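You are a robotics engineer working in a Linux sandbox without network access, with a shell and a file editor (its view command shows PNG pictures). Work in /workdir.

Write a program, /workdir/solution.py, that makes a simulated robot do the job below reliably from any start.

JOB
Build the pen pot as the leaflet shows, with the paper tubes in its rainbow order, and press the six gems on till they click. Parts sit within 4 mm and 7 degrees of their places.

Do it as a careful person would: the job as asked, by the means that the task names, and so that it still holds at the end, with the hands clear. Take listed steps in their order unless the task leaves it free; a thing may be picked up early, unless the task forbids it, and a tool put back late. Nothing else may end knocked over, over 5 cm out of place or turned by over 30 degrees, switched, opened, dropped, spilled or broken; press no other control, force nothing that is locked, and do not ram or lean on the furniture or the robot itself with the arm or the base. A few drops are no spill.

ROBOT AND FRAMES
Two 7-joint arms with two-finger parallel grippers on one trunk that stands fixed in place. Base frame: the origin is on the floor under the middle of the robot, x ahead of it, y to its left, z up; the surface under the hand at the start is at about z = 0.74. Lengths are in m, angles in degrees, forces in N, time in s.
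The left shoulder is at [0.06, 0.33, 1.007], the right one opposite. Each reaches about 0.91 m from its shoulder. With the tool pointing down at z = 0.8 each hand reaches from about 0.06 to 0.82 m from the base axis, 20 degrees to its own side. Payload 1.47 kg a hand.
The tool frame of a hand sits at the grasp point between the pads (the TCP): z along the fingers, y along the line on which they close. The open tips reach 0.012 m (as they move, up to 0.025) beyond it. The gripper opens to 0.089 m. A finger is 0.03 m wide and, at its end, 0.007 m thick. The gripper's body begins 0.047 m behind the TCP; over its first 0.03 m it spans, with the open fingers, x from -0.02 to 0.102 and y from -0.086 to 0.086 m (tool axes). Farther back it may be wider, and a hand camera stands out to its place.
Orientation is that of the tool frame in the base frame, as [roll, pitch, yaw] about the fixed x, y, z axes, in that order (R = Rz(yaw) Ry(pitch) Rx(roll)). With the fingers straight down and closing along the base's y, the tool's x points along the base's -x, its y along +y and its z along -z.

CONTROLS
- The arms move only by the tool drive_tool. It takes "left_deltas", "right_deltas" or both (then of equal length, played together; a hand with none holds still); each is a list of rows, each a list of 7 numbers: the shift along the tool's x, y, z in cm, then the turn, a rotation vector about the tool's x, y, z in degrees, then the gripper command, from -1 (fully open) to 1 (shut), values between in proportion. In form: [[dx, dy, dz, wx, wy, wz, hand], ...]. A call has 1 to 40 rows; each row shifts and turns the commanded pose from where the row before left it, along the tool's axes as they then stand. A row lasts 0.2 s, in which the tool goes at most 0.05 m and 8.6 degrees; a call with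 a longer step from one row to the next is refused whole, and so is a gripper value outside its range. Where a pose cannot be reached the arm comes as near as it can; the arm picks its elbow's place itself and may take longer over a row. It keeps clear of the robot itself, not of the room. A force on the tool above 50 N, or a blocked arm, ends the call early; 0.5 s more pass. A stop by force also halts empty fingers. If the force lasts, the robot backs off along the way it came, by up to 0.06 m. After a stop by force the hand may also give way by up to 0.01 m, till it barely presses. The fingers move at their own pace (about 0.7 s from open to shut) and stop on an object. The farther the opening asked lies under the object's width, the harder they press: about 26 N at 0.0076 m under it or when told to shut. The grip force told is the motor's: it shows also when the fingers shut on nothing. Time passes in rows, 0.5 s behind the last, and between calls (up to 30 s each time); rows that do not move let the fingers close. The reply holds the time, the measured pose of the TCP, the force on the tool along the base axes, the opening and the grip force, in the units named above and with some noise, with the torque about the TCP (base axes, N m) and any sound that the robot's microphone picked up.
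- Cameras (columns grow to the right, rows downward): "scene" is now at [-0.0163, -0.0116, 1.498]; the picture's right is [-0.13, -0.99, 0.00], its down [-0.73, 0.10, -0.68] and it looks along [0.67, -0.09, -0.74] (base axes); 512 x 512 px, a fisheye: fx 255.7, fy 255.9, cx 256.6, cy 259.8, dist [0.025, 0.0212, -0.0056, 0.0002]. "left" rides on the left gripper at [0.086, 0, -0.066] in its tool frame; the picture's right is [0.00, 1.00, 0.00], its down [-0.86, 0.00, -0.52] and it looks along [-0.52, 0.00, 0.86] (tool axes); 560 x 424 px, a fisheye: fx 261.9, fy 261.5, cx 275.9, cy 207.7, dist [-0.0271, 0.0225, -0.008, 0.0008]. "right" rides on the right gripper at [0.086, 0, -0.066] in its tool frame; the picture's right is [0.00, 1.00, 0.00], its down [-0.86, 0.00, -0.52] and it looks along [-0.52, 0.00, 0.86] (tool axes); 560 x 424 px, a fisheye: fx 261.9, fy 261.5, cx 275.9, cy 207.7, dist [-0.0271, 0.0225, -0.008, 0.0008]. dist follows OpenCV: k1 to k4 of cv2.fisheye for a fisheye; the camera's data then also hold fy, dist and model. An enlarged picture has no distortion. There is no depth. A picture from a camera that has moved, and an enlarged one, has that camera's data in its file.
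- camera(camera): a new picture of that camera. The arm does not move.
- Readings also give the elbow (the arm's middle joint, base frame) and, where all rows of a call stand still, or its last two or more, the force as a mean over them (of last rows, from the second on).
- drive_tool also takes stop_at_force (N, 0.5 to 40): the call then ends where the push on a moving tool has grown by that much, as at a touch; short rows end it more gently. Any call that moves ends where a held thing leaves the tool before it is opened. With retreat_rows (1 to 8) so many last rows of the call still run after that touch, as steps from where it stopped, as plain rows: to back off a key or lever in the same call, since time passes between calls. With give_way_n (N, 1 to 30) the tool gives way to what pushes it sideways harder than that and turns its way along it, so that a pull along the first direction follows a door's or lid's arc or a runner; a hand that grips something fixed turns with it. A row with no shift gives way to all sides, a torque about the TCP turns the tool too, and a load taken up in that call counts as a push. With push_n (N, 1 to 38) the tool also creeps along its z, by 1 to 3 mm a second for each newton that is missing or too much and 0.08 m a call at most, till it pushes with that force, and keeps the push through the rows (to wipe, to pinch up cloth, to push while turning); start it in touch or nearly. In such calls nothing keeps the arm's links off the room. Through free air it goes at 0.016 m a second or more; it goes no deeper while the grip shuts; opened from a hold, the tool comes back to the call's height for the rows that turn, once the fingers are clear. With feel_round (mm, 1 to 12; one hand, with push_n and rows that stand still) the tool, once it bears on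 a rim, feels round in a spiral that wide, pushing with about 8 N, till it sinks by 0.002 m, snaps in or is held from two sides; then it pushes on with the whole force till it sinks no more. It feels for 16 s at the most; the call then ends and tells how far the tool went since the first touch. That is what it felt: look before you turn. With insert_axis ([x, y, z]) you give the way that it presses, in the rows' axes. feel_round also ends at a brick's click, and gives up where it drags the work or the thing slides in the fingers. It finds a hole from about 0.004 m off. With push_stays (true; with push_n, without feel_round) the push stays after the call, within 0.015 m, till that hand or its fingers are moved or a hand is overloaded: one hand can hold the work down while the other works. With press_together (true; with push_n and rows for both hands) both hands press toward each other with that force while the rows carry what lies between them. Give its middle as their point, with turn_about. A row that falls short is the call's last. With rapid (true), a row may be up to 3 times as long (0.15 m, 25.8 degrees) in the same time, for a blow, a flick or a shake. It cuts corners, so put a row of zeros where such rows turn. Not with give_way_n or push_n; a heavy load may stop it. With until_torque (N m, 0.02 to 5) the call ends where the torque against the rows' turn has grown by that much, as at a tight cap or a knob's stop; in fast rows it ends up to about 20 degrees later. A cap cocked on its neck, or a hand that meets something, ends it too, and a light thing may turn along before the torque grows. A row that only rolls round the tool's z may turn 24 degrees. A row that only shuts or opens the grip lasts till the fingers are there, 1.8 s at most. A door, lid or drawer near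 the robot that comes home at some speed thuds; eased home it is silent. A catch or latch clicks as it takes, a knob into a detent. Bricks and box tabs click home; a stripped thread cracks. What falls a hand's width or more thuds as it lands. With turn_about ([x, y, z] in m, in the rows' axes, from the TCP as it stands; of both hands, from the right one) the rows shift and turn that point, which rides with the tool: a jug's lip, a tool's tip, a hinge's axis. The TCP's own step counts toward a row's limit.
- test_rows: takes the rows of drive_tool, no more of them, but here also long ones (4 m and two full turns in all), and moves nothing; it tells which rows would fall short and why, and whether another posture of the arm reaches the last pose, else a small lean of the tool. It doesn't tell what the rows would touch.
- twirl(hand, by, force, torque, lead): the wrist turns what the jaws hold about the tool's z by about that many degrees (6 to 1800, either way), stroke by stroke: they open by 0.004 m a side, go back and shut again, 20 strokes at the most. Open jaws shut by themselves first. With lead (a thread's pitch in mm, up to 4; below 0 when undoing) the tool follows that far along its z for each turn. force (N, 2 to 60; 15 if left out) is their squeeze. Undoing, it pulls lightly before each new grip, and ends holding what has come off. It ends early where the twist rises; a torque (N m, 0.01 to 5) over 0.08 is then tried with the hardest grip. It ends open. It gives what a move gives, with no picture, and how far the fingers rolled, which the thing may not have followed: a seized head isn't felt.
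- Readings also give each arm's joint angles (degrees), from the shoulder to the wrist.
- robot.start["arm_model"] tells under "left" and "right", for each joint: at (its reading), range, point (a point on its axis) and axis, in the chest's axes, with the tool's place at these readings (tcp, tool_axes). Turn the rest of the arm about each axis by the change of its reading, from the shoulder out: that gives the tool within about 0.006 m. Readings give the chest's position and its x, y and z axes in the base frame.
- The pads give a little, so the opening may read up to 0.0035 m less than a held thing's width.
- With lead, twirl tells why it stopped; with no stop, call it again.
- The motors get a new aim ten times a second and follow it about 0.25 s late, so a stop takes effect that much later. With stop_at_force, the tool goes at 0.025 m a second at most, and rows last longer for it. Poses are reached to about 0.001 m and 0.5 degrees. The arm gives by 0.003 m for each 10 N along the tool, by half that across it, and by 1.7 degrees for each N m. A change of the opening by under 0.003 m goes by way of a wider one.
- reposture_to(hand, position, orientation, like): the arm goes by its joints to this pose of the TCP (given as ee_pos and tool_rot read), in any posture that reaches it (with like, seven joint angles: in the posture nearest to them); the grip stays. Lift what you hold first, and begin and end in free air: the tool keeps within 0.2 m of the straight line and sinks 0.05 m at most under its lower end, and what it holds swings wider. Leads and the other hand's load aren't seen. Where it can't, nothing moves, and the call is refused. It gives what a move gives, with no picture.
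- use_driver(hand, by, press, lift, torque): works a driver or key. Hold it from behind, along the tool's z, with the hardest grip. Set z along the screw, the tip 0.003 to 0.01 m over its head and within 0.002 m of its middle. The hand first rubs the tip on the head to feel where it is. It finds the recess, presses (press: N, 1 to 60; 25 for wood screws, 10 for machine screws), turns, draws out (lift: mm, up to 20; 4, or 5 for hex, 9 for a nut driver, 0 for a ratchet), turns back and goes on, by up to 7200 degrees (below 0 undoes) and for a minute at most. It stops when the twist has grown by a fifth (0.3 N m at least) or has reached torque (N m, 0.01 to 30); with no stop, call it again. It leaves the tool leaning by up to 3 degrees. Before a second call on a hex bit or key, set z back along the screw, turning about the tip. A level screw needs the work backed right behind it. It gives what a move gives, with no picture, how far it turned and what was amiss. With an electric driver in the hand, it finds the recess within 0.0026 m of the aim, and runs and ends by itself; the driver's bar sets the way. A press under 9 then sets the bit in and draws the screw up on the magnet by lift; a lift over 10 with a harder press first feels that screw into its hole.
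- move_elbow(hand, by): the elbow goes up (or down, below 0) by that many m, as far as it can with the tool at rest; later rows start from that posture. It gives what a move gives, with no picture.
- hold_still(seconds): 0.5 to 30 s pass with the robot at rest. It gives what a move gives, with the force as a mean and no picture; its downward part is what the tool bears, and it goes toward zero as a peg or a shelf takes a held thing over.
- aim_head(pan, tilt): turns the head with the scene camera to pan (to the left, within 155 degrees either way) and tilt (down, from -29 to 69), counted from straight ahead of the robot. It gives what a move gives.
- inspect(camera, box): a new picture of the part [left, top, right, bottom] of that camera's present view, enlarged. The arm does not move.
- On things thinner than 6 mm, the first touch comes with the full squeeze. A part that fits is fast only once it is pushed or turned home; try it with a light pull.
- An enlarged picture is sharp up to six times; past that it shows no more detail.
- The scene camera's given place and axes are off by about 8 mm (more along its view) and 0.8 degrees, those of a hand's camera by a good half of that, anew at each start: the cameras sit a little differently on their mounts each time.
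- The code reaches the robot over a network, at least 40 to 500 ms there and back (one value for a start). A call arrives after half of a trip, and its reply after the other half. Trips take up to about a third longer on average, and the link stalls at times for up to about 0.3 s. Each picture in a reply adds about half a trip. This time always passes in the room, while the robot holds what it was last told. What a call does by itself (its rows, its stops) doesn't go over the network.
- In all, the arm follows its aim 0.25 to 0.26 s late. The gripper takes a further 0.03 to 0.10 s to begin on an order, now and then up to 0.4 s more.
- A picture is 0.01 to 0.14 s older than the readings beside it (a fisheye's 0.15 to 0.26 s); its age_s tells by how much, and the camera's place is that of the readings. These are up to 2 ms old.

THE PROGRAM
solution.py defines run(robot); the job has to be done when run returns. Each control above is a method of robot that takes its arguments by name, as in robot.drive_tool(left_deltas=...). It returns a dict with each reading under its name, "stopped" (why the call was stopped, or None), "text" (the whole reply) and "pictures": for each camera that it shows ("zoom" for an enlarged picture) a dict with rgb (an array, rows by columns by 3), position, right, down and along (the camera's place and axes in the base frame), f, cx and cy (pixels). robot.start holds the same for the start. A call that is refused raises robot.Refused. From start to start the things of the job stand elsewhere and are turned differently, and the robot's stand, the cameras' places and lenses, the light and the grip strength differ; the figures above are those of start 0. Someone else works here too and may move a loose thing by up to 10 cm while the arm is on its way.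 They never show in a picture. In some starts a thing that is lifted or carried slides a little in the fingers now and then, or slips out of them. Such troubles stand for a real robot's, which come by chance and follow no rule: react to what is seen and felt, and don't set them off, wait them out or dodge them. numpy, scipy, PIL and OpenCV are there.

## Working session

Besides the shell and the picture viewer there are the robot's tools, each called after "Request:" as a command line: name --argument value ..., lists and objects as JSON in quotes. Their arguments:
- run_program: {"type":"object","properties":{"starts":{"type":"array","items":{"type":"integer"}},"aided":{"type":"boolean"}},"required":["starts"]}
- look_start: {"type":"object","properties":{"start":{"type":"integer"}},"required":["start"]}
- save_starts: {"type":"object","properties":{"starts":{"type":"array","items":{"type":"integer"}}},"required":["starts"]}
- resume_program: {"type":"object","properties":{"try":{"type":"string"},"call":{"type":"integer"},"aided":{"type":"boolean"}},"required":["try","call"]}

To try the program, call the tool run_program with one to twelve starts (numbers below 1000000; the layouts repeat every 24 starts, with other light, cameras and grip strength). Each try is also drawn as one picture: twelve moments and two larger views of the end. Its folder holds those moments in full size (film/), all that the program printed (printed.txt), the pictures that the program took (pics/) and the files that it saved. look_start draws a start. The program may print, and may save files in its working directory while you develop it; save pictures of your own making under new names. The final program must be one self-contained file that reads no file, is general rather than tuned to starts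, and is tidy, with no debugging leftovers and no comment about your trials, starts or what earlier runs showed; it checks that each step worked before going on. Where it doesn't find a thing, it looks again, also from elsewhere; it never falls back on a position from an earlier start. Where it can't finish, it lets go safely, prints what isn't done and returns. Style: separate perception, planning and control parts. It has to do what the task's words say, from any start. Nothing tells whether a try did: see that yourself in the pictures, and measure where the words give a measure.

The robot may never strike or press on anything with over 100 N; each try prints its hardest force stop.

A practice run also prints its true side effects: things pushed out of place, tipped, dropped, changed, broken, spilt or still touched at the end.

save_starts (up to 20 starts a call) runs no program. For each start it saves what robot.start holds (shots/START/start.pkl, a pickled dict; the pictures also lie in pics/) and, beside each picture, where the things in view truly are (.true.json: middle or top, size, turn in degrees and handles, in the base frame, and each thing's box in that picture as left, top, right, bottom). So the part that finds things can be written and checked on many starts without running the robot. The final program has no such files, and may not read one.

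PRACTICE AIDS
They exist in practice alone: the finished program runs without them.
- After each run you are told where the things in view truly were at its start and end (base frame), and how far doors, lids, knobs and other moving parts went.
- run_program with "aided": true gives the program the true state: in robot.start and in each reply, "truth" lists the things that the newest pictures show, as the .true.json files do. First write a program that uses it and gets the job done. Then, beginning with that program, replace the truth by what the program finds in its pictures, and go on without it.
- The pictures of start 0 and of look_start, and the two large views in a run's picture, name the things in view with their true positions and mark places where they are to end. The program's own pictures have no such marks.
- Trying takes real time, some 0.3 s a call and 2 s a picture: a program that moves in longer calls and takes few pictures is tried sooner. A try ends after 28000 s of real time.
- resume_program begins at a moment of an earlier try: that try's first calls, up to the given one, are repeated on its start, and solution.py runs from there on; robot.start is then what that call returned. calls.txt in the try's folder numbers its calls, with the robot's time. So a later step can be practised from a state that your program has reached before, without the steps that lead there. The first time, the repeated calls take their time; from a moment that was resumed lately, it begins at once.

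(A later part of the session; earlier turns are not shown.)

```bash
cd /workdir && cat src/c_planning.py
```

```text
# ======================================================================================================
# Planning
# ======================================================================================================

# ----------------------------------------- What is known so far ---------------------------------------

class Bench:
    """The work: where the base and the leaflet stand, what is built and what still lies about."""

    def __init__(self, base, leaflet):
        self.base, self.leaflet = base, leaflet
        self.built = {}  # by step
        self.loose, self.pegs = [], []
        self.blanks = []  # guesses that a close look did not bear out
        self.hemmed_in = []  # parts that no hand could get at
        self.tried = []  # moves that were begun since a part was last built in

    @property
    def mat(self):
        return self.base.p[2]

    @property
    def steps_left(self):
        return [step for step in range(len(STEPS)) if step not in self.built]

    @property
    def steps_due(self):
        """The steps that may be done now. The tubes may go on in any order, and so may the gems."""
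        return [step for step in self.steps_left if STEPS[step][0] is STEPS[self.steps_left[0]][0]]

    @property
    def ceiling(self):
        """Hands and loads travel above this height."""
        return 0.02 + max([self.mat + RING_HEIGHT] + [part.top[2] for part in self.built.values()])

    @property
    def pot(self):
        """Points round what is built, with a margin."""
        return np.vstack([self.base(ring(BASE_RADIUS + 0.003, z)) for z in (0, BASE_HEIGHT)] + [self.base(BASE_SHELL)]
                         + [part.surroundings(0.007) for part in self.built.values()])

    def floor(self, points, margin=0.0):
        """The height of the mat or of the table under each point."""
        local = self.base.inverse()(points)[..., :2]
        on_mat = np.all((local > MAT_BOUNDS[0] - margin) & (local < MAT_BOUNDS[1] + margin), axis=-1)
        return self.mat - MAT_THICKNESS * ~on_mat

    def seated(self, step):
        """The part of this step where it belongs."""
        kind, colour = STEPS[step]
        if kind is TUBE:
            seat = self.base @ Pose(PEG_CIRCLE * toward(FIRST_PEG + 30 * step) + BASE_HEIGHT * UP)
        elif kind is LINER:
            seat = self.base @ Pose(BASE_HEIGHT * UP)
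        elif kind is COLLAR:
            seat = self.base @ Pose(COLLAR_SEAT * UP, turn(UP, FIRST_PEG))
        else:
            seat = Pose(self.built[COLLAR_STEP].pose(STUDS[step - COLLAR_STEP - 1]))
        return Part(kind, colour, seat)

    def before_gems(self):
        """The bench as it will be with the pot built up to the collar and the tubes' store empty."""
        bench = Bench(self.base, self.leaflet)
        bench.built = {step: self.seated(step) for step in range(COLLAR_STEP + 1)}
        bench.loose = self.known(GEM, "pink")
        bench.pegs = self.pegs + [Part(STORE_PEG, "", part.pose) for part in self.loose if part.kind is TUBE]
        return bench

    def obstacles(self, without=None):
        """Points on the mat's rim and on everything that stands on the mat or the table."""
        parts = [part for part in (*self.built.values(), *self.loose, *self.pegs) if part is not without]
        studs = [part.pose(STUDS + STUD_HEIGHT * UP) for part in parts if part.kind is COLLAR]
        return np.vstack([self.base(BASE_SHELL), self.base(MAT_RIM), *studs] + [p.pose(p.kind.shell) for p in parts])

    def free_spots(self, part, radius):
        """Places on the mat before the base with more than this much room round them, the roomiest first."""
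        spots = self.base([(x, y, 0) for x in (-0.12, -0.08) for y in np.arange(-0.3, 0.31, 0.05)])
        room = apart(spots[:, None], self.obstacles(part)).min(axis=1)
        worth = np.minimum(room, 0.07) - 0.05 * apart(spots, self.base.p) - 0.02 * apart(spots, part.middle)
        return spots[best_of(np.where(room > radius + 0.005, worth + 1, 0), spots, 0, 0.08, 4)]

    def known(self, kind, colour):
        return [part for part in self.loose if (part.kind, part.colour) == (kind, colour)]

    def revise(self, old, new=None):
        self.loose = [part for part in self.loose if part is not old] + [new] * (new is not None)

    def notice(self, view, screens=()):
        """Bring the list of loose parts up to date with a picture. Screens are things that block the view."""
        view = view.without([self.pot, self.leaflet.corners, *screens])
        loose = []
        for (kind, colour), count in Counter(STEPS[step] for step in self.steps_left).items():
            unseen = [part for part in self.known(kind, colour) if not view.has_in_sight(part, self.loose)]
            settled = unseen + [part for part in self.blanks if (part.kind, part.colour) == (kind, colour)]
            found = find_parts(view, kind, colour, self.mat)
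            found = [on_floor(view.camera, part, self.floor(part.middle)) for part in found]
            found = [part for part in found if self.within_bounds(part) and not explained(view, part, settled, 0.01)]
            loose += sorted(unseen + found, key=lambda part: -part.score)[:count]
        self.loose = loose

    def within_bounds(self, part):
        x, y, _ = self.base.inverse()(part.middle)
        return -0.25 < x < 0.3 and abs(y) < 0.6 and self.leaflet.clearance(part.middle) > -0.01


# ------------------------------------------- Hands and arms -------------------------------------------

SHOULDERS = {"left": np.array([0.06, 0.33, 1.007]), "right": np.array([0.06, -0.33, 1.007])}
UPPER_ARM, FOREARM, WRIST_OFFSET, HAND_LENGTH = 0.298, 0.351, 0.076, 0.247
LONGEST_STRETCH = 0.635
FINGER = 0.015  # half its width
WIDE_OPEN = 0.089


def attitude(bearing, lean):
    """Fingers down, with the camera's side toward the bearing and the tips leaning that way."""
    return turn(UP, bearing) @ turn(LEFT, -lean) * (1, -1, -1)


def twist_of(side, tool):
    """How far the hand's bearing is from the direction in which the arm reaches out."""
    return wrap(heading(tool.R[:, 1]) + 90 - heading(tool.p - SHOULDERS[side]))


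def tip_reach(opening):
    """How far the fingertips stand out beyond the TCP."""
    return float(np.interp(opening, [0.025, 0.043, 0.06, 0.075, WIDE_OPEN], [0.0252, 0.0238, 0.0212, 0.0175, 0.0125]))


@lru_cache
def hand_boxes(opening):
    """The hand as boxes in the tool frame, each by its limits in x, y and z: fingertips first, wrist last."""
    tip, gap = tip_reach(opening), opening / 2
    finger = [(0.007, -0.013, 0), (0.016, -0.040, -0.013), (0.030, -0.055, -0.040)]
    boxes = [[(-FINGER, FINGER), sorted((side * gap, side * (gap + thick))), (tip + back, tip + front)]
             for thick, back, front in finger for side in (-1, 1)]
    knuckles = max(gap + 0.046, 0.057)
    return np.array(boxes + [
        [(-0.027, 0.027), (-knuckles, knuckles), (-0.080, tip - 0.052)],
        [(-0.060, 0.043), (-0.056, 0.056), (-0.140, -0.073)],
        [(0.060, 0.111), (-0.019, 0.019), (-0.100, -0.049)],
        [(-0.048, 0.048), (-0.053, 0.053), (-0.290, -0.140)]])


@lru_cache
def hand_corners(opening):
    return np.array([list(product(*box)) for box in hand_boxes(opening)])


def wrist_of(side, tool):
    joint = tool.p - HAND_LENGTH * tool.axis
    outward = joint - SHOULDERS[side]
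    return joint - WRIST_OFFSET * unit(outward - (outward @ tool.axis) * tool.axis)


def stretch_of(side, tool):
    return np.linalg.norm(wrist_of(side, tool) - SHOULDERS[side])


def excess(value, limit, scale):
    return (max(value - limit, 0) / scale) ** 2


def bend_of(side, tool):
    """The angle between forearm and hand. Where it passes through zero, the wrist turns over."""
    reach = wrist_of(side, tool) - SHOULDERS[side]
    stretch = np.linalg.norm(reach)
    at_wrist = math.acos(min((FOREARM ** 2 + stretch ** 2 - UPPER_ARM ** 2) / (2 * FOREARM * stretch), 1))
    return angle_between(reach, tool.axis) - math.degrees(at_wrist) - 13


def strain(side, tool):
    """How awkward this pose is for the arm; it climbs steeply toward the limits and is infinite beyond them."""
    wrist = wrist_of(side, tool)
    reach = wrist - SHOULDERS[side]
    stretch, twist = np.linalg.norm(reach), abs(twist_of(side, tool))
    if not 0.24 < stretch < LONGEST_STRETCH + 0.008 or twist > 132 or wrist[0] < 0.2:
        return math.inf
    bend, across = bend_of(side, tool), -heading(reach) * np.sign(SHOULDERS[side][1])
    if bend < 5:
        return math.inf
    return (excess(stretch, 0.58, 0.04) + excess(stretch, LONGEST_STRETCH - 0.005, 0.002) + excess(-stretch, -0.34, 0.06)
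            + excess(-bend, -30, 7) + excess(across, 46, 4) + (twist / 100) ** 2 + excess(twist, 120, 3)
            + excess(180 - tool.tilt, 50, 12))


def gap_between(boxes, points):
    outside = np.maximum(np.maximum(boxes[..., 0] - points[:, None], points[:, None] - boxes[..., 1]), 0)
    return math.sqrt(np.sum(outside ** 2, axis=-1).min(initial=1))


def clearance(bench, side, tool, opening, points):
    """The gap between the hand and the nearest of the points, the leaflet and the floor."""
    corners = tool(hand_corners(opening))
    over_floor = corners[..., 2] - bench.floor(corners, 0.002)
    if over_floor.min() < 0.001:
        return 0.0
    near = (apart(points, tool.p) < 0.3) & (points[:, 2] > corners[..., 2].min() - 0.0015)
    wrist = wrist_of(side, tool)
    return min(gap_between(hand_boxes(opening), tool.inverse()(points[near])), over_floor[6:].min(),
               bench.leaflet.clearance(corners).min() - 0.005, wrist[2] - bench.mat - 0.07,
               np.linalg.norm(points - wrist, axis=1).min() - 0.07)


def lowest_of(tool, opening):
    return tool(hand_corners(opening))[..., 2].min()


def cruising(bench, tool, opening, load=None):
    """The pose raised, where need be, until the hand and its load are above everything on the table."""
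    lowest = lowest_of(tool, opening)
    if load:
        lowest = min(lowest, load.at(tool @ load.pose).lowest)
    return tool.shifted(max(bench.ceiling - lowest, 0) * UP)


def hovering(tool, opening, part):
    """The pose raised until the fingertips are a little above the part."""
    return tool.shifted((part.hull[:, 2].max() + 0.022 - lowest_of(tool, opening)) * UP)


def drawn_in(bench, side, tool, opening):
    """The pose brought back toward the shoulder until it is within reach and clear of the leaflet."""
    back = 0.005 * toward(heading(SHOULDERS[side] - tool.p))
    for _ in range(60):
        if (stretch_of(side, tool) < LONGEST_STRETCH
                and bench.leaflet.clearance(tool(hand_corners(opening))).min() > 0.008):
            break
        tool = tool.shifted(back)
    return tool


def eased(side, tool):
    """The pose with the hand brought toward the vertical until the wrist is in no danger of turning over."""
    while bend_of(side, tool) < 20 and tool.tilt < 175:
        tool = Pose(tool.p, turn(unit(np.cross(UP, tool.axis)), 3) @ tool.R)
    return tool


def crossing(bench, side, start, end, opening, load):
    """Poses that lead from one pose to another over everything, without winding up the wrist."""
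    bearings = [twist_of(side, pose) + heading(pose.p - SHOULDERS[side]) for pose in (start, end)]
    first, last = (turn(UP, -bearing) @ pose.R for bearing, pose in zip(bearings, (start, end)))
    leaning = turn_between(first, last)
    angle = math.hypot(bearings[1] - bearings[0], np.linalg.norm(leaning))
    count = math.ceil(max(np.linalg.norm(end.p - start.p) / 0.04, angle / 7.5, 1))
    poses = [Pose(start.p + s * (end.p - start.p), turn(UP, np.interp(s, (0, 1), bearings)) @ first @ turn(leaning, s))
             for s in np.arange(1, count) / count]
    return [drawn_in(bench, side, cruising(bench, eased(side, pose), opening, load), opening) for pose in poses] + [end]


def viewpoint(bench, side, mount, target, twist=0, lean=25, drop=0.0):
    """A pose of the open hand from which its camera sees the target; as far below the ceiling as is safe."""
    points = bench.obstacles()
    for slant, depth in product(range(lean, -16, -5), np.linspace(drop, 0, 1 + round(drop / 0.02))):
        R = attitude(heading(target - SHOULDERS[side]) + twist, slant)
        tool = cruising(bench, Pose(target, R), WIDE_OPEN).shifted(-depth * UP)
        camera = tool @ mount
        aimed_at = camera.p + camera.axis * (target[2] - camera.p[2]) / camera.axis[2]
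        tool = drawn_in(bench, side, tool.shifted(target - aimed_at), WIDE_OPEN)
        if bend_of(side, tool) > 22 and (not depth or clearance(bench, side, tool, WIDE_OPEN, points) > 0.025):
            break
    return tool


def vantage_points(bench, side, mount, part):
    """Up to three poses, well apart, from which the hand's camera has a clear view of the part."""
    points, chosen = bench.obstacles(part) - part.middle, []
    for twist, lean in ((-70, 0), (70, 0), (0, 25), (0, -10), (-100, 25), (100, 25), (-70, 45), (70, 45)):
        tool = viewpoint(bench, side, mount, part.middle, twist, lean, 0.08)
        ray = unit((tool @ mount).p - part.middle)
        in_the_way = np.linalg.norm(points - np.maximum(dot(points, ray), 0.04) * ray, axis=1).min() < 0.015
        if not in_the_way and strain(side, tool) < 20 and all(angle_between(ray, other) > 20 for _, other in chosen):
            chosen.append((tool, ray))
    return sorted([tool for tool, _ in chosen[:3]], key=lambda tool: twist_of(side, tool))


def nearer_side(point):
    return "left" if point[1] > 0 else "right"


# ----------------------------------------------- Grips ------------------------------------------------

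@dataclass(frozen=True)
class Hold:
    """How a kind of part is held."""
    level: float  # the height on the standing part from which the pads bear downward
    depth: float  # how far the fingers reach below that level
    width: float  # the opening when it is held
    wide: float  # the opening to take it
    loose: float  # the opening to let go of it
    aside: float = 0.0  # from the TCP to the part's axis, along the line on which the fingers close


HOLDS = {
    TUBE: Hold(TUBE.height, 0.012, 0.014, 0.034, 0.022),
    LINER: Hold(LINER.height, 0.013, 0.0425, 0.064, 0.056),
    COLLAR: Hold(COLLAR.height, 0.0135, 0.0335, 0.046, 0.046, 0.0264),  # by its wall, one finger in the bore
    GEM: Hold(0.009, 0.007, 0.014, 0.028, 0.020),
}
SLIDE = 0.0165  # tubes and the liner slide the last bit by themselves: the fingers do not fit into the ring
AWKWARD = 14  # a move that costs more is better made in two
RESTING_TILTS = {  # the stages by which a fallen part is righted, the last first; a gem falls the rest of each
    TUBE: ((0, 180), (90,)), LINER: ((0,), (90,)), COLLAR: ((0,),), GEM: ((0, 15, 30), (75, 90, 100), (130,)),
}


@dataclass
class Move:
    side: str
    pick: Pose
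    goals: list
    cost: float

    def resembles(self, side, pick):
        return side == self.side and apart(pick.p, self.pick.p) < 0.03 and np.trace(pick.R.T @ self.pick.R) > 2.8


def pad_point(lean, depth, centred, opening):
    """The point between the pads that lies this far above their lowest corner, well inside their edges."""
    sin, cos = abs(math.sin(math.radians(lean))), math.cos(math.radians(lean))
    slope = max(sin / cos, 1e-6)
    if centred:
        along = (min(2 * FINGER * cos, depth / slope) - depth * slope) / 2
    else:
        along = np.clip(0.3 * depth / slope, 0.003, FINGER * cos)
    x = along * cos + depth * sin - FINGER
    return np.array([x if lean >= 0 else -x, 0, tip_reach(opening) - depth * cos + along * sin])


def squared_up(part):
    """The part in a frame that suits the planner: quite upright, or with a level y axis where it lies."""
    if not part.stands:
        return part.at(Pose(part.pose.p, turn(UP, heading(part.pose.axis)) @ turn(LEFT, part.pose.tilt)))
    if part.kind is COLLAR:
        return part
    held = np.array([0, 0, HOLDS[part.kind].level])
    R = tipped_to(part.pose.axis) if part.pose.tilt > 4 else np.eye(3)
    return part.at(Pose(part.pose(held) - R @ held, R))


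def standing_picks(part):
    """Poses in which a hand may take the part by its top, each with a measure of how little it is liked."""
    kind, hold = part.kind, HOLDS[part.kind]
    frame, held = tipped_to(part.pose.axis), part.pose((0, 0, hold.level))
    for bearing, lean, aside in product(range(-180, 180, 15), range(-24, 49, 6), {hold.aside, -hold.aside}):
        depth = min(hold.depth, 0.007 + abs(lean) / 3000) if kind is COLLAR else hold.depth
        R = frame @ attitude(bearing, lean)
        pad = pad_point(lean, depth, kind is COLLAR, hold.width) + aside * LEFT
        yield Pose(held - R @ pad, R), ((lean - 8) / 20) ** 2


def fallen_picks(part):
    """The same for a part that lies. It is best taken squarely across its axis, with much of it between the pads."""
    kind, hold = part.kind, HOLDS[part.kind]
    tip, spine = tip_reach(hold.width), part.pose(np.linspace((0, 0, 0), (0, 0, hold.level), 60))
    shell, palm = part.pose(kind.shell), hand_boxes(hold.width)[6:]
    if kind is GEM:
        places, enough = product([0.0045], np.linspace(-0.012, 0.012, 5), (0.003, 0.005, 0.008)), 0.008
    else:
        places, enough = product(np.linspace(0.007, 0.088, 5), (-0.011, 0, 0.011), (0.004, 0.01)), 0.01
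    square = [attitude(heading(part.pose.axis) + bearing, lean)
              for bearing, lean in product(range(0, 360, 20), range(-30, 56, 5))]
    for (level, x, inset), R in product(places, [R for R in square if abs(R[:, 1] @ part.pose.axis) < 0.5]):
        pick = Pose(part.pose((0, 0, level)) - R @ (x, 0, tip - inset), R)
        across, _, along = pick.inverse()(spine).T
        covered = hold.level * np.mean(ramp(np.minimum(FINGER - np.abs(across), tip - along), 0.002, 0.003))
        if covered > enough / 3 and gap_between(palm, pick.inverse()(shell)) > 0.003:
            yield pick, excess(-covered, -enough, enough / 4) + R[2, 0] ** 2 + (R[:, 1] @ part.pose.axis / 0.14) ** 2


def following(pick, before, after):
    """The pick pose for a part that proves to stand a little differently."""
    held = (0, 0, HOLDS[after.kind].level)
    hinge = np.cross(before.pose.axis, after.pose.axis)
    swing = turn(unit(hinge), angle_between(before.pose.axis, after.pose.axis))
    return Pose(after.pose(held) + swing @ (pick.p - before.pose(held)), swing @ pick.R)


def pinched(kind, grip):
    """The point on the axis of a held part, in the part's frame, that lies between the pads."""
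    return np.clip((0.02 * UP - grip.p) @ grip.axis, 0, kind.height) * UP


def gripped(tool, part):
    """The part's pose in the tool's frame once the fingers have drawn it into their middle and squared it."""
    grip = tool.inverse() @ squared_up(part).pose
    point, axis = pinched(part.kind, grip), unit(grip.axis * (1, 0, 1))
    side = unit(np.cross(axis, grip.R[:, 0])) if part.kind is COLLAR else math.copysign(1, grip.R[1, 1]) * LEFT
    R = np.column_stack([np.cross(side, axis), side, axis])
    held = grip(point)
    held[1] = math.copysign(HOLDS[part.kind].aside, held[1])
    return Pose(held - R @ point, R)


def release_poses(bench, step):
    """Where the part of this step is let go, at all turns at which it looks the same."""
    part = bench.seated(step)
    pose = part.pose.shifted(SLIDE * (part.kind in (TUBE, LINER)) * UP)
    return [pose @ Pose(R=turn(UP, angle)) for angle in range(0, 360, 60 if part.kind is COLLAR else 15)]


def resting_poses(bench, part):
    """Sets of poses on free spots of the mat, the best first: upright, or lying so that the next grip can right it."""
    kind, judge = part.kind, Judge(bench, part.kind, part)

    def handy(pose):
        R = attitude(heading(pose.axis) + 180, 45)
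        pick = Pose(part.at(pose).middle + 0.003 * UP - R @ pad_point(45, 0.005, True, HOLDS[kind].width), R)
        return min(judge.cost(side, pick, HOLDS[kind].wide, pick.inverse() @ pose) for side in SHOULDERS) < 5

    for tilts in ((0,),) if part.stands else RESTING_TILTS[kind]:
        poses = []
        spots = bench.free_spots(part, kind.height / 2 if tilts[0] else kind.radius + 0.01)
        for spot, tilt, angle in product(spots, tilts, range(0, 360, 15)):
            R = turn(UP, angle) @ turn(LEFT, tilt)
            pose = Pose(spot + rest_height(kind, R[:, 2]) * UP - R[:, 2] * kind.height / 2, R)
            if not tilts[0] or handy(pose):
                poses.append(pose)
        yield poses


class Judge:
    """Rates poses of a hand that takes a part or puts it down."""

    def __init__(self, bench, kind, without):
        self.bench, self.kind, self.points, self.costs = bench, kind, bench.obstacles(without), {}

    def cost(self, side, tool, opening, grip):
        key = side, opening, *np.round(tool.p, 4), *np.round(tool.R[:, :2].ravel(), 3)
        if key not in self.costs:
            cost = strain(side, tool)
            if cost < math.inf:
                cost = max(cost, strain(side, cruising(self.bench, tool, opening, Part(self.kind, "", grip))))
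            if cost < math.inf:
                gap = clearance(self.bench, side, tool, opening, self.points)
                cost += excess(-gap, -0.012, 0.004) + excess(-gap, -0.003, 0.0005) if gap > 0.001 else math.inf
            self.costs[key] = cost
        return self.costs[key]

    def best_goal(self, side, tool, grip, goals, limit=math.inf):
        """The cost and the goal, or None, to which a hand that is at tool can best bring its load.

        Where the fingertips would meet the mat before the load does, the load has to fall the rest.
        """
        opening, ungrip, best = HOLDS[self.kind].loose, grip.inverse(), None
        for goal in goals:
            place = goal @ ungrip
            drop = max(self.bench.mat + 0.0015 - place(hand_corners(opening)[0])[:, 2].min(), 0)
            cost = (drop / 0.002) ** 2 + (1 - place.R[:, 1] @ tool.R[:, 1]) / 2
            if cost < limit and place.axis[2] < 0.1:
                cost += self.cost(side, place.shifted(drop * UP), opening, grip)
                if cost < limit:
                    limit, best = cost, goal
        return limit, best


class Planner:
    """Finds moves for one part, from the present poses of the hands. Grips that were tried in vain come last."""

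    def __init__(self, bench, part, hands):
        self.bench, self.part, self.judge, self.picks = bench, part, Judge(bench, part.kind, part), []
        part, wide = squared_up(part), HOLDS[part.kind].wide
        for (pick, dislike), (side, tool) in product((standing_picks if part.stands else fallen_picks)(part), hands.items()):
            cost = dislike + self.judge.cost(side, pick, wide, pick.inverse() @ part.pose)
            if cost < math.inf:
                way = apart(pick.p, tool.p) / 0.5 + np.linalg.norm(turn_between(tool.R, pick.R)) / 100
                tried = sum(move.resembles(side, pick) for move in bench.tried)
                self.picks.append(Move(side, pick, [], cost + way + 3 * tried))
        self.picks.sort(key=lambda move: move.cost)

    def move_to(self, goals, limit=AWKWARD):
        """The easiest way to take the part to one of the goals with one grip; None if all cost more than the limit."""
        best = None
        for move in self.picks:
            if move.cost > limit - 0.3:
                break
            cost, goal = self.judge.best_goal(move.side, move.pick, gripped(move.pick, self.part), goals, limit - move.cost)
            if goal:
                best = replace(move, goals=goals, cost=move.cost + cost)
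                limit = best.cost
        return best

    def next_move(self, goals):
        """A move to one of the goals or, where one grip won't do, to a pose on the way there; None without room."""
        move = self.part.stands and self.move_to(goals)
        if move or not self.picks:
            return move or None
        stages = list(resting_poses(self.bench, self.part))
        ways = (self.move_to(poses, self.picks[0].cost + more) for more in (10, 40) for poses in stages)
        return next(filter(None, ways), None)
```

```bash
cd /workdir && cat src/d_control.py
```

```text
# ======================================================================================================
# Control
# ======================================================================================================

CAMERA_MOUNT = Pose((0.0863, 0, -0.0664), np.array([[0, 1, 0], [-0.8563, 0, -0.5165], [-0.5165, 0, 0.8563]]).T)
PARKING = {"left": Pose((0.26, 0.45, 1.1), attitude(-15, 20)), "right": Pose((0.26, -0.45, 1.1), attitude(15, 20))}
PARKED_JOINTS = [-18, -62, -15, 143, 0, 84, -42]  # the arms' joints count as mirror images
TABLE_HEIGHT = 0.74


class Rig:
    """The robot's controls, with the newest readings."""

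    def __init__(self, robot):
        self.robot, self.readings, self.snaps = robot, dict(robot.start), 0

    def call(self, control, **arguments):
        try:
            reply = getattr(self.robot, control)(**arguments)
        except self.robot.Refused as refusal:
            raise Trouble(f"{control} was refused: {refusal}") from refusal
        self.readings.update(reply)
        self.snaps += any(line.startswith("heard") and "snap" in line for line in reply["text"].splitlines())
        return reply

    def enlarge(self, name, lens, camera, points):
        """An enlarged picture that takes in the points, as far as the camera sees them."""
        size = np.array(lens["rgb"].shape[1::-1])
        pixels = fisheye_pixels(lens, camera, points).clip(0, size)
        half = np.clip(np.ptp(pixels, axis=0).max() / 2, size[0] / 12, size[1] / 2)
        middle = np.clip((pixels.min(axis=0) + pixels.max(axis=0)) / 2, half, size - half)
        box = [int(edge) for edge in (*(middle - half), *(middle + half))]
        return self.call("inspect", camera=name, box=box)["pictures"]["zoom"]


def camera_of(picture):
    return Pose(picture["position"], np.column_stack([picture["right"], picture["down"], picture["along"]]))


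class Head:
    def __init__(self, rig):
        self.rig = rig

    def look(self, pan=0, tilt=52):
        """The table before the robot in one sharp picture of standard brightness."""
        self.rig.call("aim_head", pan=pan, tilt=tilt)
        plain = self.rig.call("camera", camera="scene")["pictures"]["scene"]
        strips = Pose(R=turn(UP, pan))([[(x, y + side, TABLE_HEIGHT) for x in (0.28, 0.95) for side in (-0.22, 0.22)]
                                        for y in (-0.4, 0, 0.4)])
        pictures = [self.rig.enlarge("scene", plain, camera_of(plain), strip) for strip in strips]
        tiles = [View(p["rgb"].astype(np.float32), camera_of(p), p["f"], (p["cx"], p["cy"])) for p in pictures]
        view = stitch(tiles, np.vstack([*strips, *(strips + 0.06 * UP)]), 1000)
        return view.tinted(150 / np.median(view.rgb[..., 1][view.rgb[..., 1] > 0]))


class Arm:
    """An arm with its hand and camera. The load is the part that it holds, posed in the tool's frame."""

    def __init__(self, rig, side):
        self.rig, self.side = rig, side
        self.lens, self.mount, self.gains = rig.robot.start["pictures"][side], CAMERA_MOUNT, 1.0
        self.aim, self.asked, self.load, self.parked = self.pose, WIDE_OPEN, None, False

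    @property
    def pose(self):
        R = Rotation.from_euler("xyz", self.rig.readings[self.side + "_tool_rot"], degrees=True).as_matrix()
        return Pose(self.rig.readings[self.side + "_ee_pos"], R)

    @property
    def opening(self):
        return round(self.rig.readings[self.side + "_opening"], 3)

    @property
    def held(self):
        return self.load.at(self.pose @ self.load.pose)

    @property
    def fingers(self):
        """The pieces of the hand that show in its own camera."""
        return list(self.pose(hand_corners(self.opening)[:7]))

    def look(self, points):
        picture = self.rig.enlarge(self.side, self.lens, self.pose @ self.mount, points)
        rgb = picture["rgb"].astype(np.float32)
        return View(rgb, self.pose @ self.mount, picture["f"], (picture["cx"], picture["cy"]), self.pose).tinted(self.gains)

    def rows_to(self, target, pace):
        spin = turn_between(self.aim.R, target.R)
        count = math.ceil(max(np.linalg.norm(target.p - self.aim.p) / pace, np.linalg.norm(spin) / 8.4, 1))
        shifts = [(target.p - self.aim.p) / count @ self.aim.R @ turn(spin, i / count) for i in range(count)]
        self.aim = target
        return [[*map(float, 100 * shift), *map(float, spin / count), 1 - 2 * self.asked / WIDE_OPEN] for shift in shifts]

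    @property
    def astray(self):
        return (np.linalg.norm(self.pose.p - self.aim.p) > 0.006
                or np.linalg.norm(turn_between(self.aim.R, self.pose.R)) > 3)

    def drive(self, poses, pace, **options):
        """Send the rows that lead through the poses. Returns why they were stopped, or None."""
        rows = [row for pose in poses for row in self.rows_to(pose, pace)]
        self.parked = False
        for first in range(0, len(rows), 40):
            stopped = self.rig.call("drive_tool", **{self.side + "_deltas": rows[first:first + 40]}, **options)["stopped"]
            if stopped:
                self.aim = self.pose
                return stopped
        return None

    def follow(self, poses, pace=0.045, rest=2, **options):
        """Drive through the poses, at most pace a row, and rest. Returns whether a touch stopped the hand."""
        poses, guarded = [*poses] + [poses[-1]] * rest, "stop_at_force" in options
        stopped = self.drive(poses, pace, **options)
        if self.load and self.asked == 0 and self.opening < HOLDS[self.load.kind].width / 2:
            stopped = "the held thing left the tool"
        if stopped and "left the tool" in stopped:
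            lost, self.load = self.load, None
            if lost:
                raise Trouble(f"the {lost} slipped out of the fingers")
            stopped = self.drive(poses, pace, **options)
        if guarded and stopped:
            return True
        if self.astray:
            stopped = self.drive([self.aim] * 4, pace)
        if stopped or self.astray:
            self.aim = self.pose
            raise Trouble(f"the {self.side} arm did not get through: {stopped or 'it fell short'}")
        # The arm's own aim cannot be read: the one kept here leans toward where the arm is found to be.
        self.aim = Pose((self.aim.p + self.pose.p) / 2, self.aim.R @ turn(turn_between(self.aim.R, self.pose.R), 0.5))
        return False

    def travel(self, bench, target, opening=None):
        """Go up, across and down; the fingers take the new opening on the way."""
        widest = max(self.opening, opening or 0)
        start, end = (cruising(bench, pose, widest, self.load) for pose in (self.aim, target))
        rising = [start, start] * bool(start.p[2] > self.aim.p[2] + 0.002)
        if rising and opening and opening != self.asked:
            self.follow(rising, rest=0)
            rising = []
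        self.asked = opening or self.asked
        sinking = [end, target] * bool(end.p[2] > target.p[2] + 0.002)
        self.follow(rising + crossing(bench, self.side, start, end, widest, self.load) + sinking)

    def reach(self, target, pace, **options):
        """Move straight there, and again while the readings put the hand off. Returns whether a touch stopped it."""
        for _ in range(3):
            if self.follow([target], pace, **options):
                return True
            if np.linalg.norm(self.pose.p - target.p) < 0.0012:
                break
        return False

    def bring(self, goal, pace=0.03, **options):
        """Move straight until the load has this pose."""
        return self.follow([goal @ self.load.pose.inverse()], pace, **options)

    def line_up(self, goal, pace=0.03, within=0.0005):
        """Bring the load there, and again while the readings put its foot off to the side."""
        for _ in range(4):
            self.bring(goal, pace)
            if apart(self.held.pose.p, goal.p) < within:
                break

    def grip(self, opening):
        self.asked = opening
        self.drive([self.aim] * 2, 1)

    def rise(self, by):
        self.follow([self.aim.shifted(by * UP)])

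    def park(self, bench=None):
        """Take the hand out of the way of the other and of the head's view."""
        if self.parked:
            return
        if bench:
            self.follow([cruising(bench, self.aim, self.opening, self.load)], rest=0)
            with suppress(Trouble):
                self.follow([drawn_in(bench, self.side, self.aim.shifted(0.06 * UP), self.opening)], rest=0)
        target = PARKING[self.side]
        self.rig.call("reposture_to", hand=self.side, position=target.p.tolist(), like=PARKED_JOINTS,
                      orientation=Rotation.from_matrix(target.R).as_euler("xyz", degrees=True).tolist())
        self.aim, self.parked = self.pose, True
```

```bash
cd /workdir && cat src/e_job.py
```

```text
# ======================================================================================================
# The job
# ======================================================================================================

CALIBRATION_VIEWS = ((-70, 15, 0.0), (-45, 40, 0.0), (0, 25, 0.08), (70, 15, 0.06), (0, 5, 0.06))  # twist, lean, drop
NUDGES = np.vstack([np.zeros((2, 3)), ring(1.0, 0, 6)[[0, 3, 1, 4, 2, 5]]])
SEAT_PLAY = {  # how far a seated part may lie from its place: three shifts, three turns
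    TUBE: [0.001, 0.001, 0.001, 1.5, 1.5, 0], LINER: [0.001, 0.001, 0.001, 1, 1, 0],
    COLLAR: [0.002, 0.002, 0.001, 1, 1, 3], GEM: [0.001, 0.001, 0.0005, 1, 1, 0],
}


class Builder:
    def __init__(self, robot):
        self.rig = Rig(robot)
        self.head = Head(self.rig)
        self.arms = {side: Arm(self.rig, side) for side in SHOULDERS}
        self.bench, self.head_error = None, None
        self.step, self.taken = 0, None  # the step in hand, and its part as it lay

    def planner(self, part):
        return Planner(self.bench, part, {side: arm.aim for side, arm in self.arms.items()})

    def use(self, side):
        """This arm, with the other out of its way."""
        for arm in self.arms.values():
            if arm.side != side:
                arm.park(self.bench)
        return self.arms.get(side)

    # ------------------------------------------- Looking ----------------------------------------------

    def overview(self):
        """The head's picture of the table in standard colours, and where it shows the base."""
        self.use(None)
        for pan, tilt in ((0, 52), (20, 47), (-20, 47), (0, 58)):
            view = self.head.look(pan, tilt)
            base = find_base(view, TABLE_HEIGHT + MAT_THICKNESS)
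            if base is not None:
                view = view.tinted(white_balance(view, base))
                beads, centre = find_beads(view, base)
                return view, centre if len(beads) > BEAD_COUNT / 3 else base
        raise Trouble("the base is nowhere to be seen")

    def set_up(self):
        """Find everything with the head; then measure the base, and with it the errors of all cameras."""
        view, base = self.overview()
        leaflet = find_leaflet(view, base) or Leaflet(Pose(base + 0.135 * AHEAD), 0.3)
        self.bench = Bench(Pose(base), leaflet)
        self.bench.notice(view)
        shots = [shot for side in ("left", "right") for shot in self.bead_pictures(self.use(side))]
        mounts, self.bench.base, misfit = calibrate(shots, dict.fromkeys(self.arms, CAMERA_MOUNT), self.bench.base.p)
        if misfit > 0.0004:
            raise Trouble("the pictures of the base do not agree")
        for side, arm in self.arms.items():
            arm.mount = mounts[side]
            arm.gains = np.median([white_balance(v, self.bench.base.p) for s, v, _ in shots if s == side], axis=0)
        self.head_error = self.bench.base.p - base
        view.camera = view.camera.shifted(self.head_error)
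        self.bench.leaflet.foot = leaflet.foot.shifted(self.head_error)
        self.bench.loose = []
        self.bench.notice(view)

    def bead_pictures(self, arm):
        bench, shots, middle = self.bench, [], self.bench.base.p
        for twist, lean, drop in CALIBRATION_VIEWS:
            view = self.look_over(arm, middle, 0.068 if shots else 0.085, twist, lean, drop)
            pixels, centre = find_beads(view, middle)
            if len(pixels) > BEAD_COUNT / 3:
                shots.append((arm.side, view, pixels))
                middle = centre
        if len(shots) < 3:
            raise Trouble(f"the {arm.side} hand's camera does not show the base well")
        return shots

    def survey(self):
        self.use(None)
        view = self.head.look()
        view.camera = view.camera.shifted(self.head_error)
        self.bench.notice(view.tinted(white_balance(view, self.bench.base.p)))

    def look_over(self, arm, place, radius, *stance):
        """Bring the open hand to where its camera sees the place, and take a picture."""
        arm.travel(self.bench, viewpoint(self.bench, arm.side, arm.mount, place, *stance), WIDE_OPEN)
        return arm.look(place + ring(radius))

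    def locate(self, kind, colour):
        """The loose parts of this kind. Where none is known, the head looks again, and then the hands."""
        bench = self.bench
        if not bench.known(kind, colour):
            self.survey()
        places = [bench.base((x, y, 0)) for y in (-0.38, -0.13, 0.13, 0.38) for x in (-0.15, 0.08)[::int(np.sign(y))]]
        for place in places + places:
            if bench.known(kind, colour):
                break
            arm = self.use(nearer_side(place))
            bench.notice(self.look_over(arm, place, 0.16), arm.fingers)
            if place is places[-1]:
                bench.blanks = []
        if not bench.known(kind, colour):
            raise Trouble(f"no {Part(kind, colour, Pose())} is to be found")
        return bench.known(kind, colour)

    def glance(self, part, goals):
        """Look at the part's neighbourhood from above. Returns the part as it is seen from there."""
        bench, wide = self.bench, HOLDS[part.kind].wide
        move = part.stands and self.planner(part).move_to(goals)
        arm = self.use(move.side if move else nearer_side(part.middle))
        if move:
            arm.travel(bench, cruising(bench, move.pick, wide), wide)
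            view = arm.look(part.pose.p + ring(0.14))
        else:
            view = self.look_over(arm, part.middle, 0.14)
        bench.notice(view, arm.fingers)
        near = [other for other in bench.known(part.kind, part.colour) if apart(other.middle, part.middle) < 0.12]
        return min(near or [part], key=lambda other: apart(other.middle, part.middle))

    def examine(self, part):
        """Measure a part that may lie in any way, from several sides. Returns None where it is not there."""
        side = nearer_side(part.middle)
        arm, views = self.use(side), []
        for tool in vantage_points(self.bench, side, arm.mount, part):
            arm.travel(self.bench, tool, WIDE_OPEN)
            views.append(arm.look(part.surroundings(0.025)))
        return measure_fallen(views, part) if views and part.kind is not COLLAR else None

    # ---------------------------------------- Taking and leaving --------------------------------------

    def choose(self):
        """The step to do next and the part for it: in order and the easiest first, but none that is hemmed in."""
        bench = self.bench
        for step in bench.steps_due:
            goals = release_poses(bench, step)
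            parts = [part for part in self.locate(*STEPS[step])
                     if all(apart(part.middle, other.middle) > 0.015 for other in bench.hemmed_in)]

            def effort(part):
                move = part.stands and self.planner(part).move_to(goals)
                return (move.cost if move else AWKWARD) + AWKWARD * (part.score < 0.3)

            if parts:
                return step, min(parts, key=effort) if len(parts) > 1 else parts[0]
        bench.hemmed_in = []
        return self.choose()

    def approach(self, part, goals):
        """Come over the part until a close look agrees with the plan. Returns the part and the move."""
        bench, wide = self.bench, HOLDS[part.kind].wide
        part, examined = self.glance(part, goals), False
        for _ in range(5):
            move, seen = (examined or part.stands) and self.planner(part).next_move(goals), None
            if move:
                arm = self.use(move.side)
                arm.travel(bench, hovering(move.pick, wide, part), wide)
                view = arm.look(part.surroundings(0.016))
                if examined and overlap(view, part, patch_seen(view, part)) > 0.4:
                    return part, move
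                seen = sight(view, part, bench.mat)
            elif examined:
                bench.hemmed_in.append(part)
                raise Trouble(f"there is no room to take the {part}")
            examined, seen = not seen, seen or self.examine(part)
            bench.revise(part, seen)
            if not seen:
                bench.blanks.append(part)
                raise Trouble(f"the {part} is not where it was seen")
            before, after, part = squared_up(part), squared_up(seen), seen
            if not examined and apart(before.middle, after.middle) < 0.005 and before.pose.axis @ after.pose.axis > 0.996:
                return part, replace(move, pick=following(move.pick, before, after))
        raise Trouble(f"the {part} does not stay put")

    def fetch(self, part, goals):
        """Take the part. Returns the arm and the goals that it can be brought to."""
        part, move = self.approach(part, goals)
        arm, hold = self.arms[move.side], HOLDS[part.kind]
        self.bench.tried.append(move)
        if arm.reach(move.pick, 0.005, stop_at_force=6):
            raise Trouble(f"the fingers met something on their way to the {part}")
        arm.grip(0)
        self.bench.revise(part)
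        if abs(arm.opening - hold.width) > 0.0035 or arm.pose.p[2] > move.pick.p[2] + 0.003:
            arm.grip(hold.wide)
            raise Trouble(f"the fingers did not close on the {part} as they should")
        arm.load, self.taken = part.at(gripped(arm.pose, part)), squared_up(part)
        if part.kind is TUBE and part.stands:
            self.bench.pegs.append(Part(STORE_PEG, "", part.pose))
        return arm, move.goals

    def check_load(self, arm):
        """Measure how the load sits in the fingers."""
        held = arm.held
        view = arm.look(held.surroundings(0.012))
        seen = measure_held(view, held, held.pose(pinched(held.kind, arm.load.pose)))
        if seen.score > 0.45:
            arm.load = seen.at(view.tool.inverse() @ seen.pose)

    def goal_for(self, arm, goals):
        """The handiest of the goals for the load as it is held, or None. Each grip is a little deeper or shallower."""
        judge = Judge(self.bench, arm.load.kind, None)
        ways = [judge.best_goal(arm.side, arm.aim, arm.load.pose.shifted(slack * UP), goals)
                for slack in (0, 0.002)]
        return min(ways, key=lambda way: way[0])[1]

    def carry(self, arm, goals, aside=np.zeros(3)):
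        """Bring the load over one of the goals, or this much beside it, and return that goal."""
        for _ in range(3):
            grip, goal = arm.load.pose, self.goal_for(arm, goals)
            if not goal:
                break
            arm.travel(self.bench, cruising(self.bench, goal.shifted(aside) @ grip.inverse(), arm.opening, arm.load))
            self.check_load(arm)
            if np.abs(arm.load.hull - arm.load.at(grip).hull).max() < 0.003:
                return goal
        raise Trouble(f"the {arm.load} sits badly in the fingers")

    def let_go(self, arm):
        """Open the fingers and lift them off. Returns the part as it was held."""
        part, arm.load = arm.held, None
        arm.grip(HOLDS[part.kind].loose)
        arm.rise(0.04)
        return part

    def put_down(self, arm, goal):
        """Lower the load till it, or a fingertip, touches; let go, and note where it has come to rest."""
        arm.bring(goal.shifted(0.025 * UP))
        arm.bring(goal.shifted(-0.008 * UP), 0.002, stop_at_force=3)
        part = self.let_go(arm)
        if part.pose.tilt > 170 or part.pose.tilt < 45:
            part = part_about(part.kind, part.colour, part.middle, UP, 1.0)
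            part = sight(arm.look(part.surroundings(0.03)), part, self.bench.mat) or part
        self.bench.revise(None, part)

    def set_down(self, arm, goals):
        self.put_down(arm, self.carry(arm, goals))

    def empty_hands(self):
        """Put what the hands hold on a free spot or, failing that, back where it was."""
        for arm in self.arms.values():
            for goals in resting_poses(self.bench, self.taken) if arm.load else ():
                with suppress(Trouble):
                    if arm.load:
                        self.set_down(arm, goals)
            if arm.load:
                arm.travel(self.bench, cruising(self.bench, self.bench.tried[-1].pick, arm.opening, arm.load))
                self.put_down(arm, self.bench.tried[-1].pick @ arm.load.pose)

    # ------------------------------------------- Building ---------------------------------------------

    def lower(self, arm, goal, rise, force):
        """Lower the load from this far over the goal, trying a little to each side while it is held up."""
        for way in NUDGES:
            aim = goal.shifted(0.0015 * way)
            arm.line_up(aim.shifted(rise * UP), 0.004)
            arm.bring(aim.shifted(-0.001 * UP), 0.005, stop_at_force=force)
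            if arm.held.pose.p[2] < goal.p[2] + 0.0025:
                return
            arm.rise(goal.p[2] + rise - arm.held.pose.p[2])
            self.check_load(arm)
        raise Trouble(f"the {arm.load} will not go down")

    def verify(self, arm, step):
        """Look whether the part of this step sits where it belongs, and if so count it as built."""
        expected = self.bench.seated(step)
        view = arm.look(expected.surroundings(0.01))
        seen = measure_at(view, expected, SEAT_PLAY[expected.kind], 0.003)
        good = seen.score > 0.5 and np.linalg.norm(seen.top - expected.top) < 0.004 and shows_colour(view, seen)
        if good:
            self.bench.built[step] = seen
        return good

    def leave_in_place(self, arm):
        part = self.let_go(arm)
        if not self.verify(arm, self.step):
            raise Trouble(f"the {part} is not in its place")

    def fit_tube(self, arm, goals):
        """Come in from outside the ring, so as not to land on a neighbour, and go down on the peg."""
        outward = 0.013 * toward(heading(goals[0].p - self.bench.base.p))
        rise = PEG_HEIGHT - BASE_HEIGHT - SLIDE + 0.005
        goal = self.carry(arm, goals, outward)
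        arm.bring(goal.shifted(outward + rise * UP))
        self.lower(arm, goal, rise, 4)
        self.leave_in_place(arm)

    def fit_liner(self, arm, goals):
        self.lower(arm, self.carry(arm, goals), TUBE.height - SLIDE + 0.006, 6)
        self.leave_in_place(arm)

    def fit_collar(self, arm, goals):
        self.lower(arm, self.carry(arm, goals), RING_HEIGHT - COLLAR_SEAT + 0.005, 8)
        self.leave_in_place(arm)

    def check_collar(self, arm):
        """The collar has some play on the tubes, so it is measured anew for each gem."""
        collar = self.bench.built[COLLAR_STEP]
        view = arm.look(collar.surroundings(0.006))
        seen = fit_outline([view], collar, [0.002, 0.002, 0.0003, 0.3, 0.3, 1.5])
        if seen.score < 0.35 and not shows_colour(view, collar):
            raise Trouble("the collar is not in its place")
        if seen.score > 0.35:
            collar.pose = seen.pose

    def fit_gem(self, arm, goals):
        """Press the gem on its stud. One that stays on top of the stud tells by that how deep it sits in the hand."""
        snaps = self.rig.snaps
        goal = self.carry(arm, goals, 0.034 * UP)
        for way in NUDGES:
            self.check_collar(arm)
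            aim = Pose(self.bench.seated(self.step).pose.p + 0.0012 * way, goal.R)
            arm.bring(aim.shifted(0.012 * UP))
            arm.line_up(aim.shifted((STUD_HEIGHT + 0.0015) * UP), 0.003)
            touched = arm.bring(aim.shifted(-0.009 * UP), 0.001, stop_at_force=7)
            if self.rig.snaps > snaps:
                self.leave_in_place(arm)
                return
            contact = arm.pose
            arm.rise(0.03)
            self.check_load(arm)
            gem = arm.load.at(contact @ arm.load.pose)
            if touched and abs(gem.pose.p[2] - aim.p[2] - STUD_HEIGHT) > 0.001:
                gem = on_floor(contact @ arm.mount, gem, aim.p[2] + STUD_HEIGHT)
                arm.load = gem.at(contact.inverse() @ gem.pose)
        raise Trouble("the gem will not click on")

    def gem_in_the_way(self):
        """A gem that the pot, once it stands, would keep the hands from; or None."""
        later = self.bench.before_gems()
        goals = release_poses(later, COLLAR_STEP + 1)
        near = [gem for gem in later.loose if apart(gem.middle, later.base.p) < 0.13]
        return next((gem for gem in near if not Planner(later, gem, PARKING).move_to(goals, 6)), None)

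    def go_on(self):
        """Bring one part to its place, or a stage nearer to it."""
        gem = not self.bench.built and len(self.bench.tried) < 5 and self.gem_in_the_way()
        if gem:
            self.set_down(*self.fetch(gem, []))
            return
        self.step, part = self.choose()
        goals = release_poses(self.bench, self.step)
        arm, reachable = self.fetch(part, goals)
        fit = {TUBE: self.fit_tube, LINER: self.fit_liner, COLLAR: self.fit_collar, GEM: self.fit_gem}[part.kind]
        (fit if reachable is goals else self.set_down)(arm, reachable)

    def recover(self):
        """Empty the hands, see whether the part has come to its place after all, and look at the table afresh."""
        self.empty_hands()
        self.use(None)
        if self.step in self.bench.steps_left:
            top = self.bench.seated(self.step).top
            arm = self.use(nearer_side(top))
            self.look_over(arm, top, 0.05, 0, 10)
            self.verify(arm, self.step)
        self.survey()

    @property
    def steps_left(self):
        return self.bench.steps_left if self.bench else range(len(STEPS))

    def build(self):
        """Work through the steps; give up after many goes in a row that build nothing in."""
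        goes, troubled = 0, False
        while self.steps_left and goes < 24:
            goes, before = goes + 1, len(self.steps_left)
            try:
                (self.set_up if self.head_error is None else self.recover if troubled else self.go_on)()
                troubled = False
            except Trouble as trouble:
                print(f"{trouble}; trying again")
                troubled = True
            if len(self.steps_left) < before:
                goes, self.bench.tried = 0, []

    def stand_back(self):
        with suppress(Trouble):
            self.empty_hands()
        with suppress(Trouble):
            self.use(None)


def run(robot):
    builder = Builder(robot)
    builder.build()
    builder.stand_back()
    if builder.steps_left:
        print("Not done: " + ", ".join(str(Part(*STEPS[step], Pose())) for step in builder.steps_left))
    else:
        print("The pen pot is built.")
```

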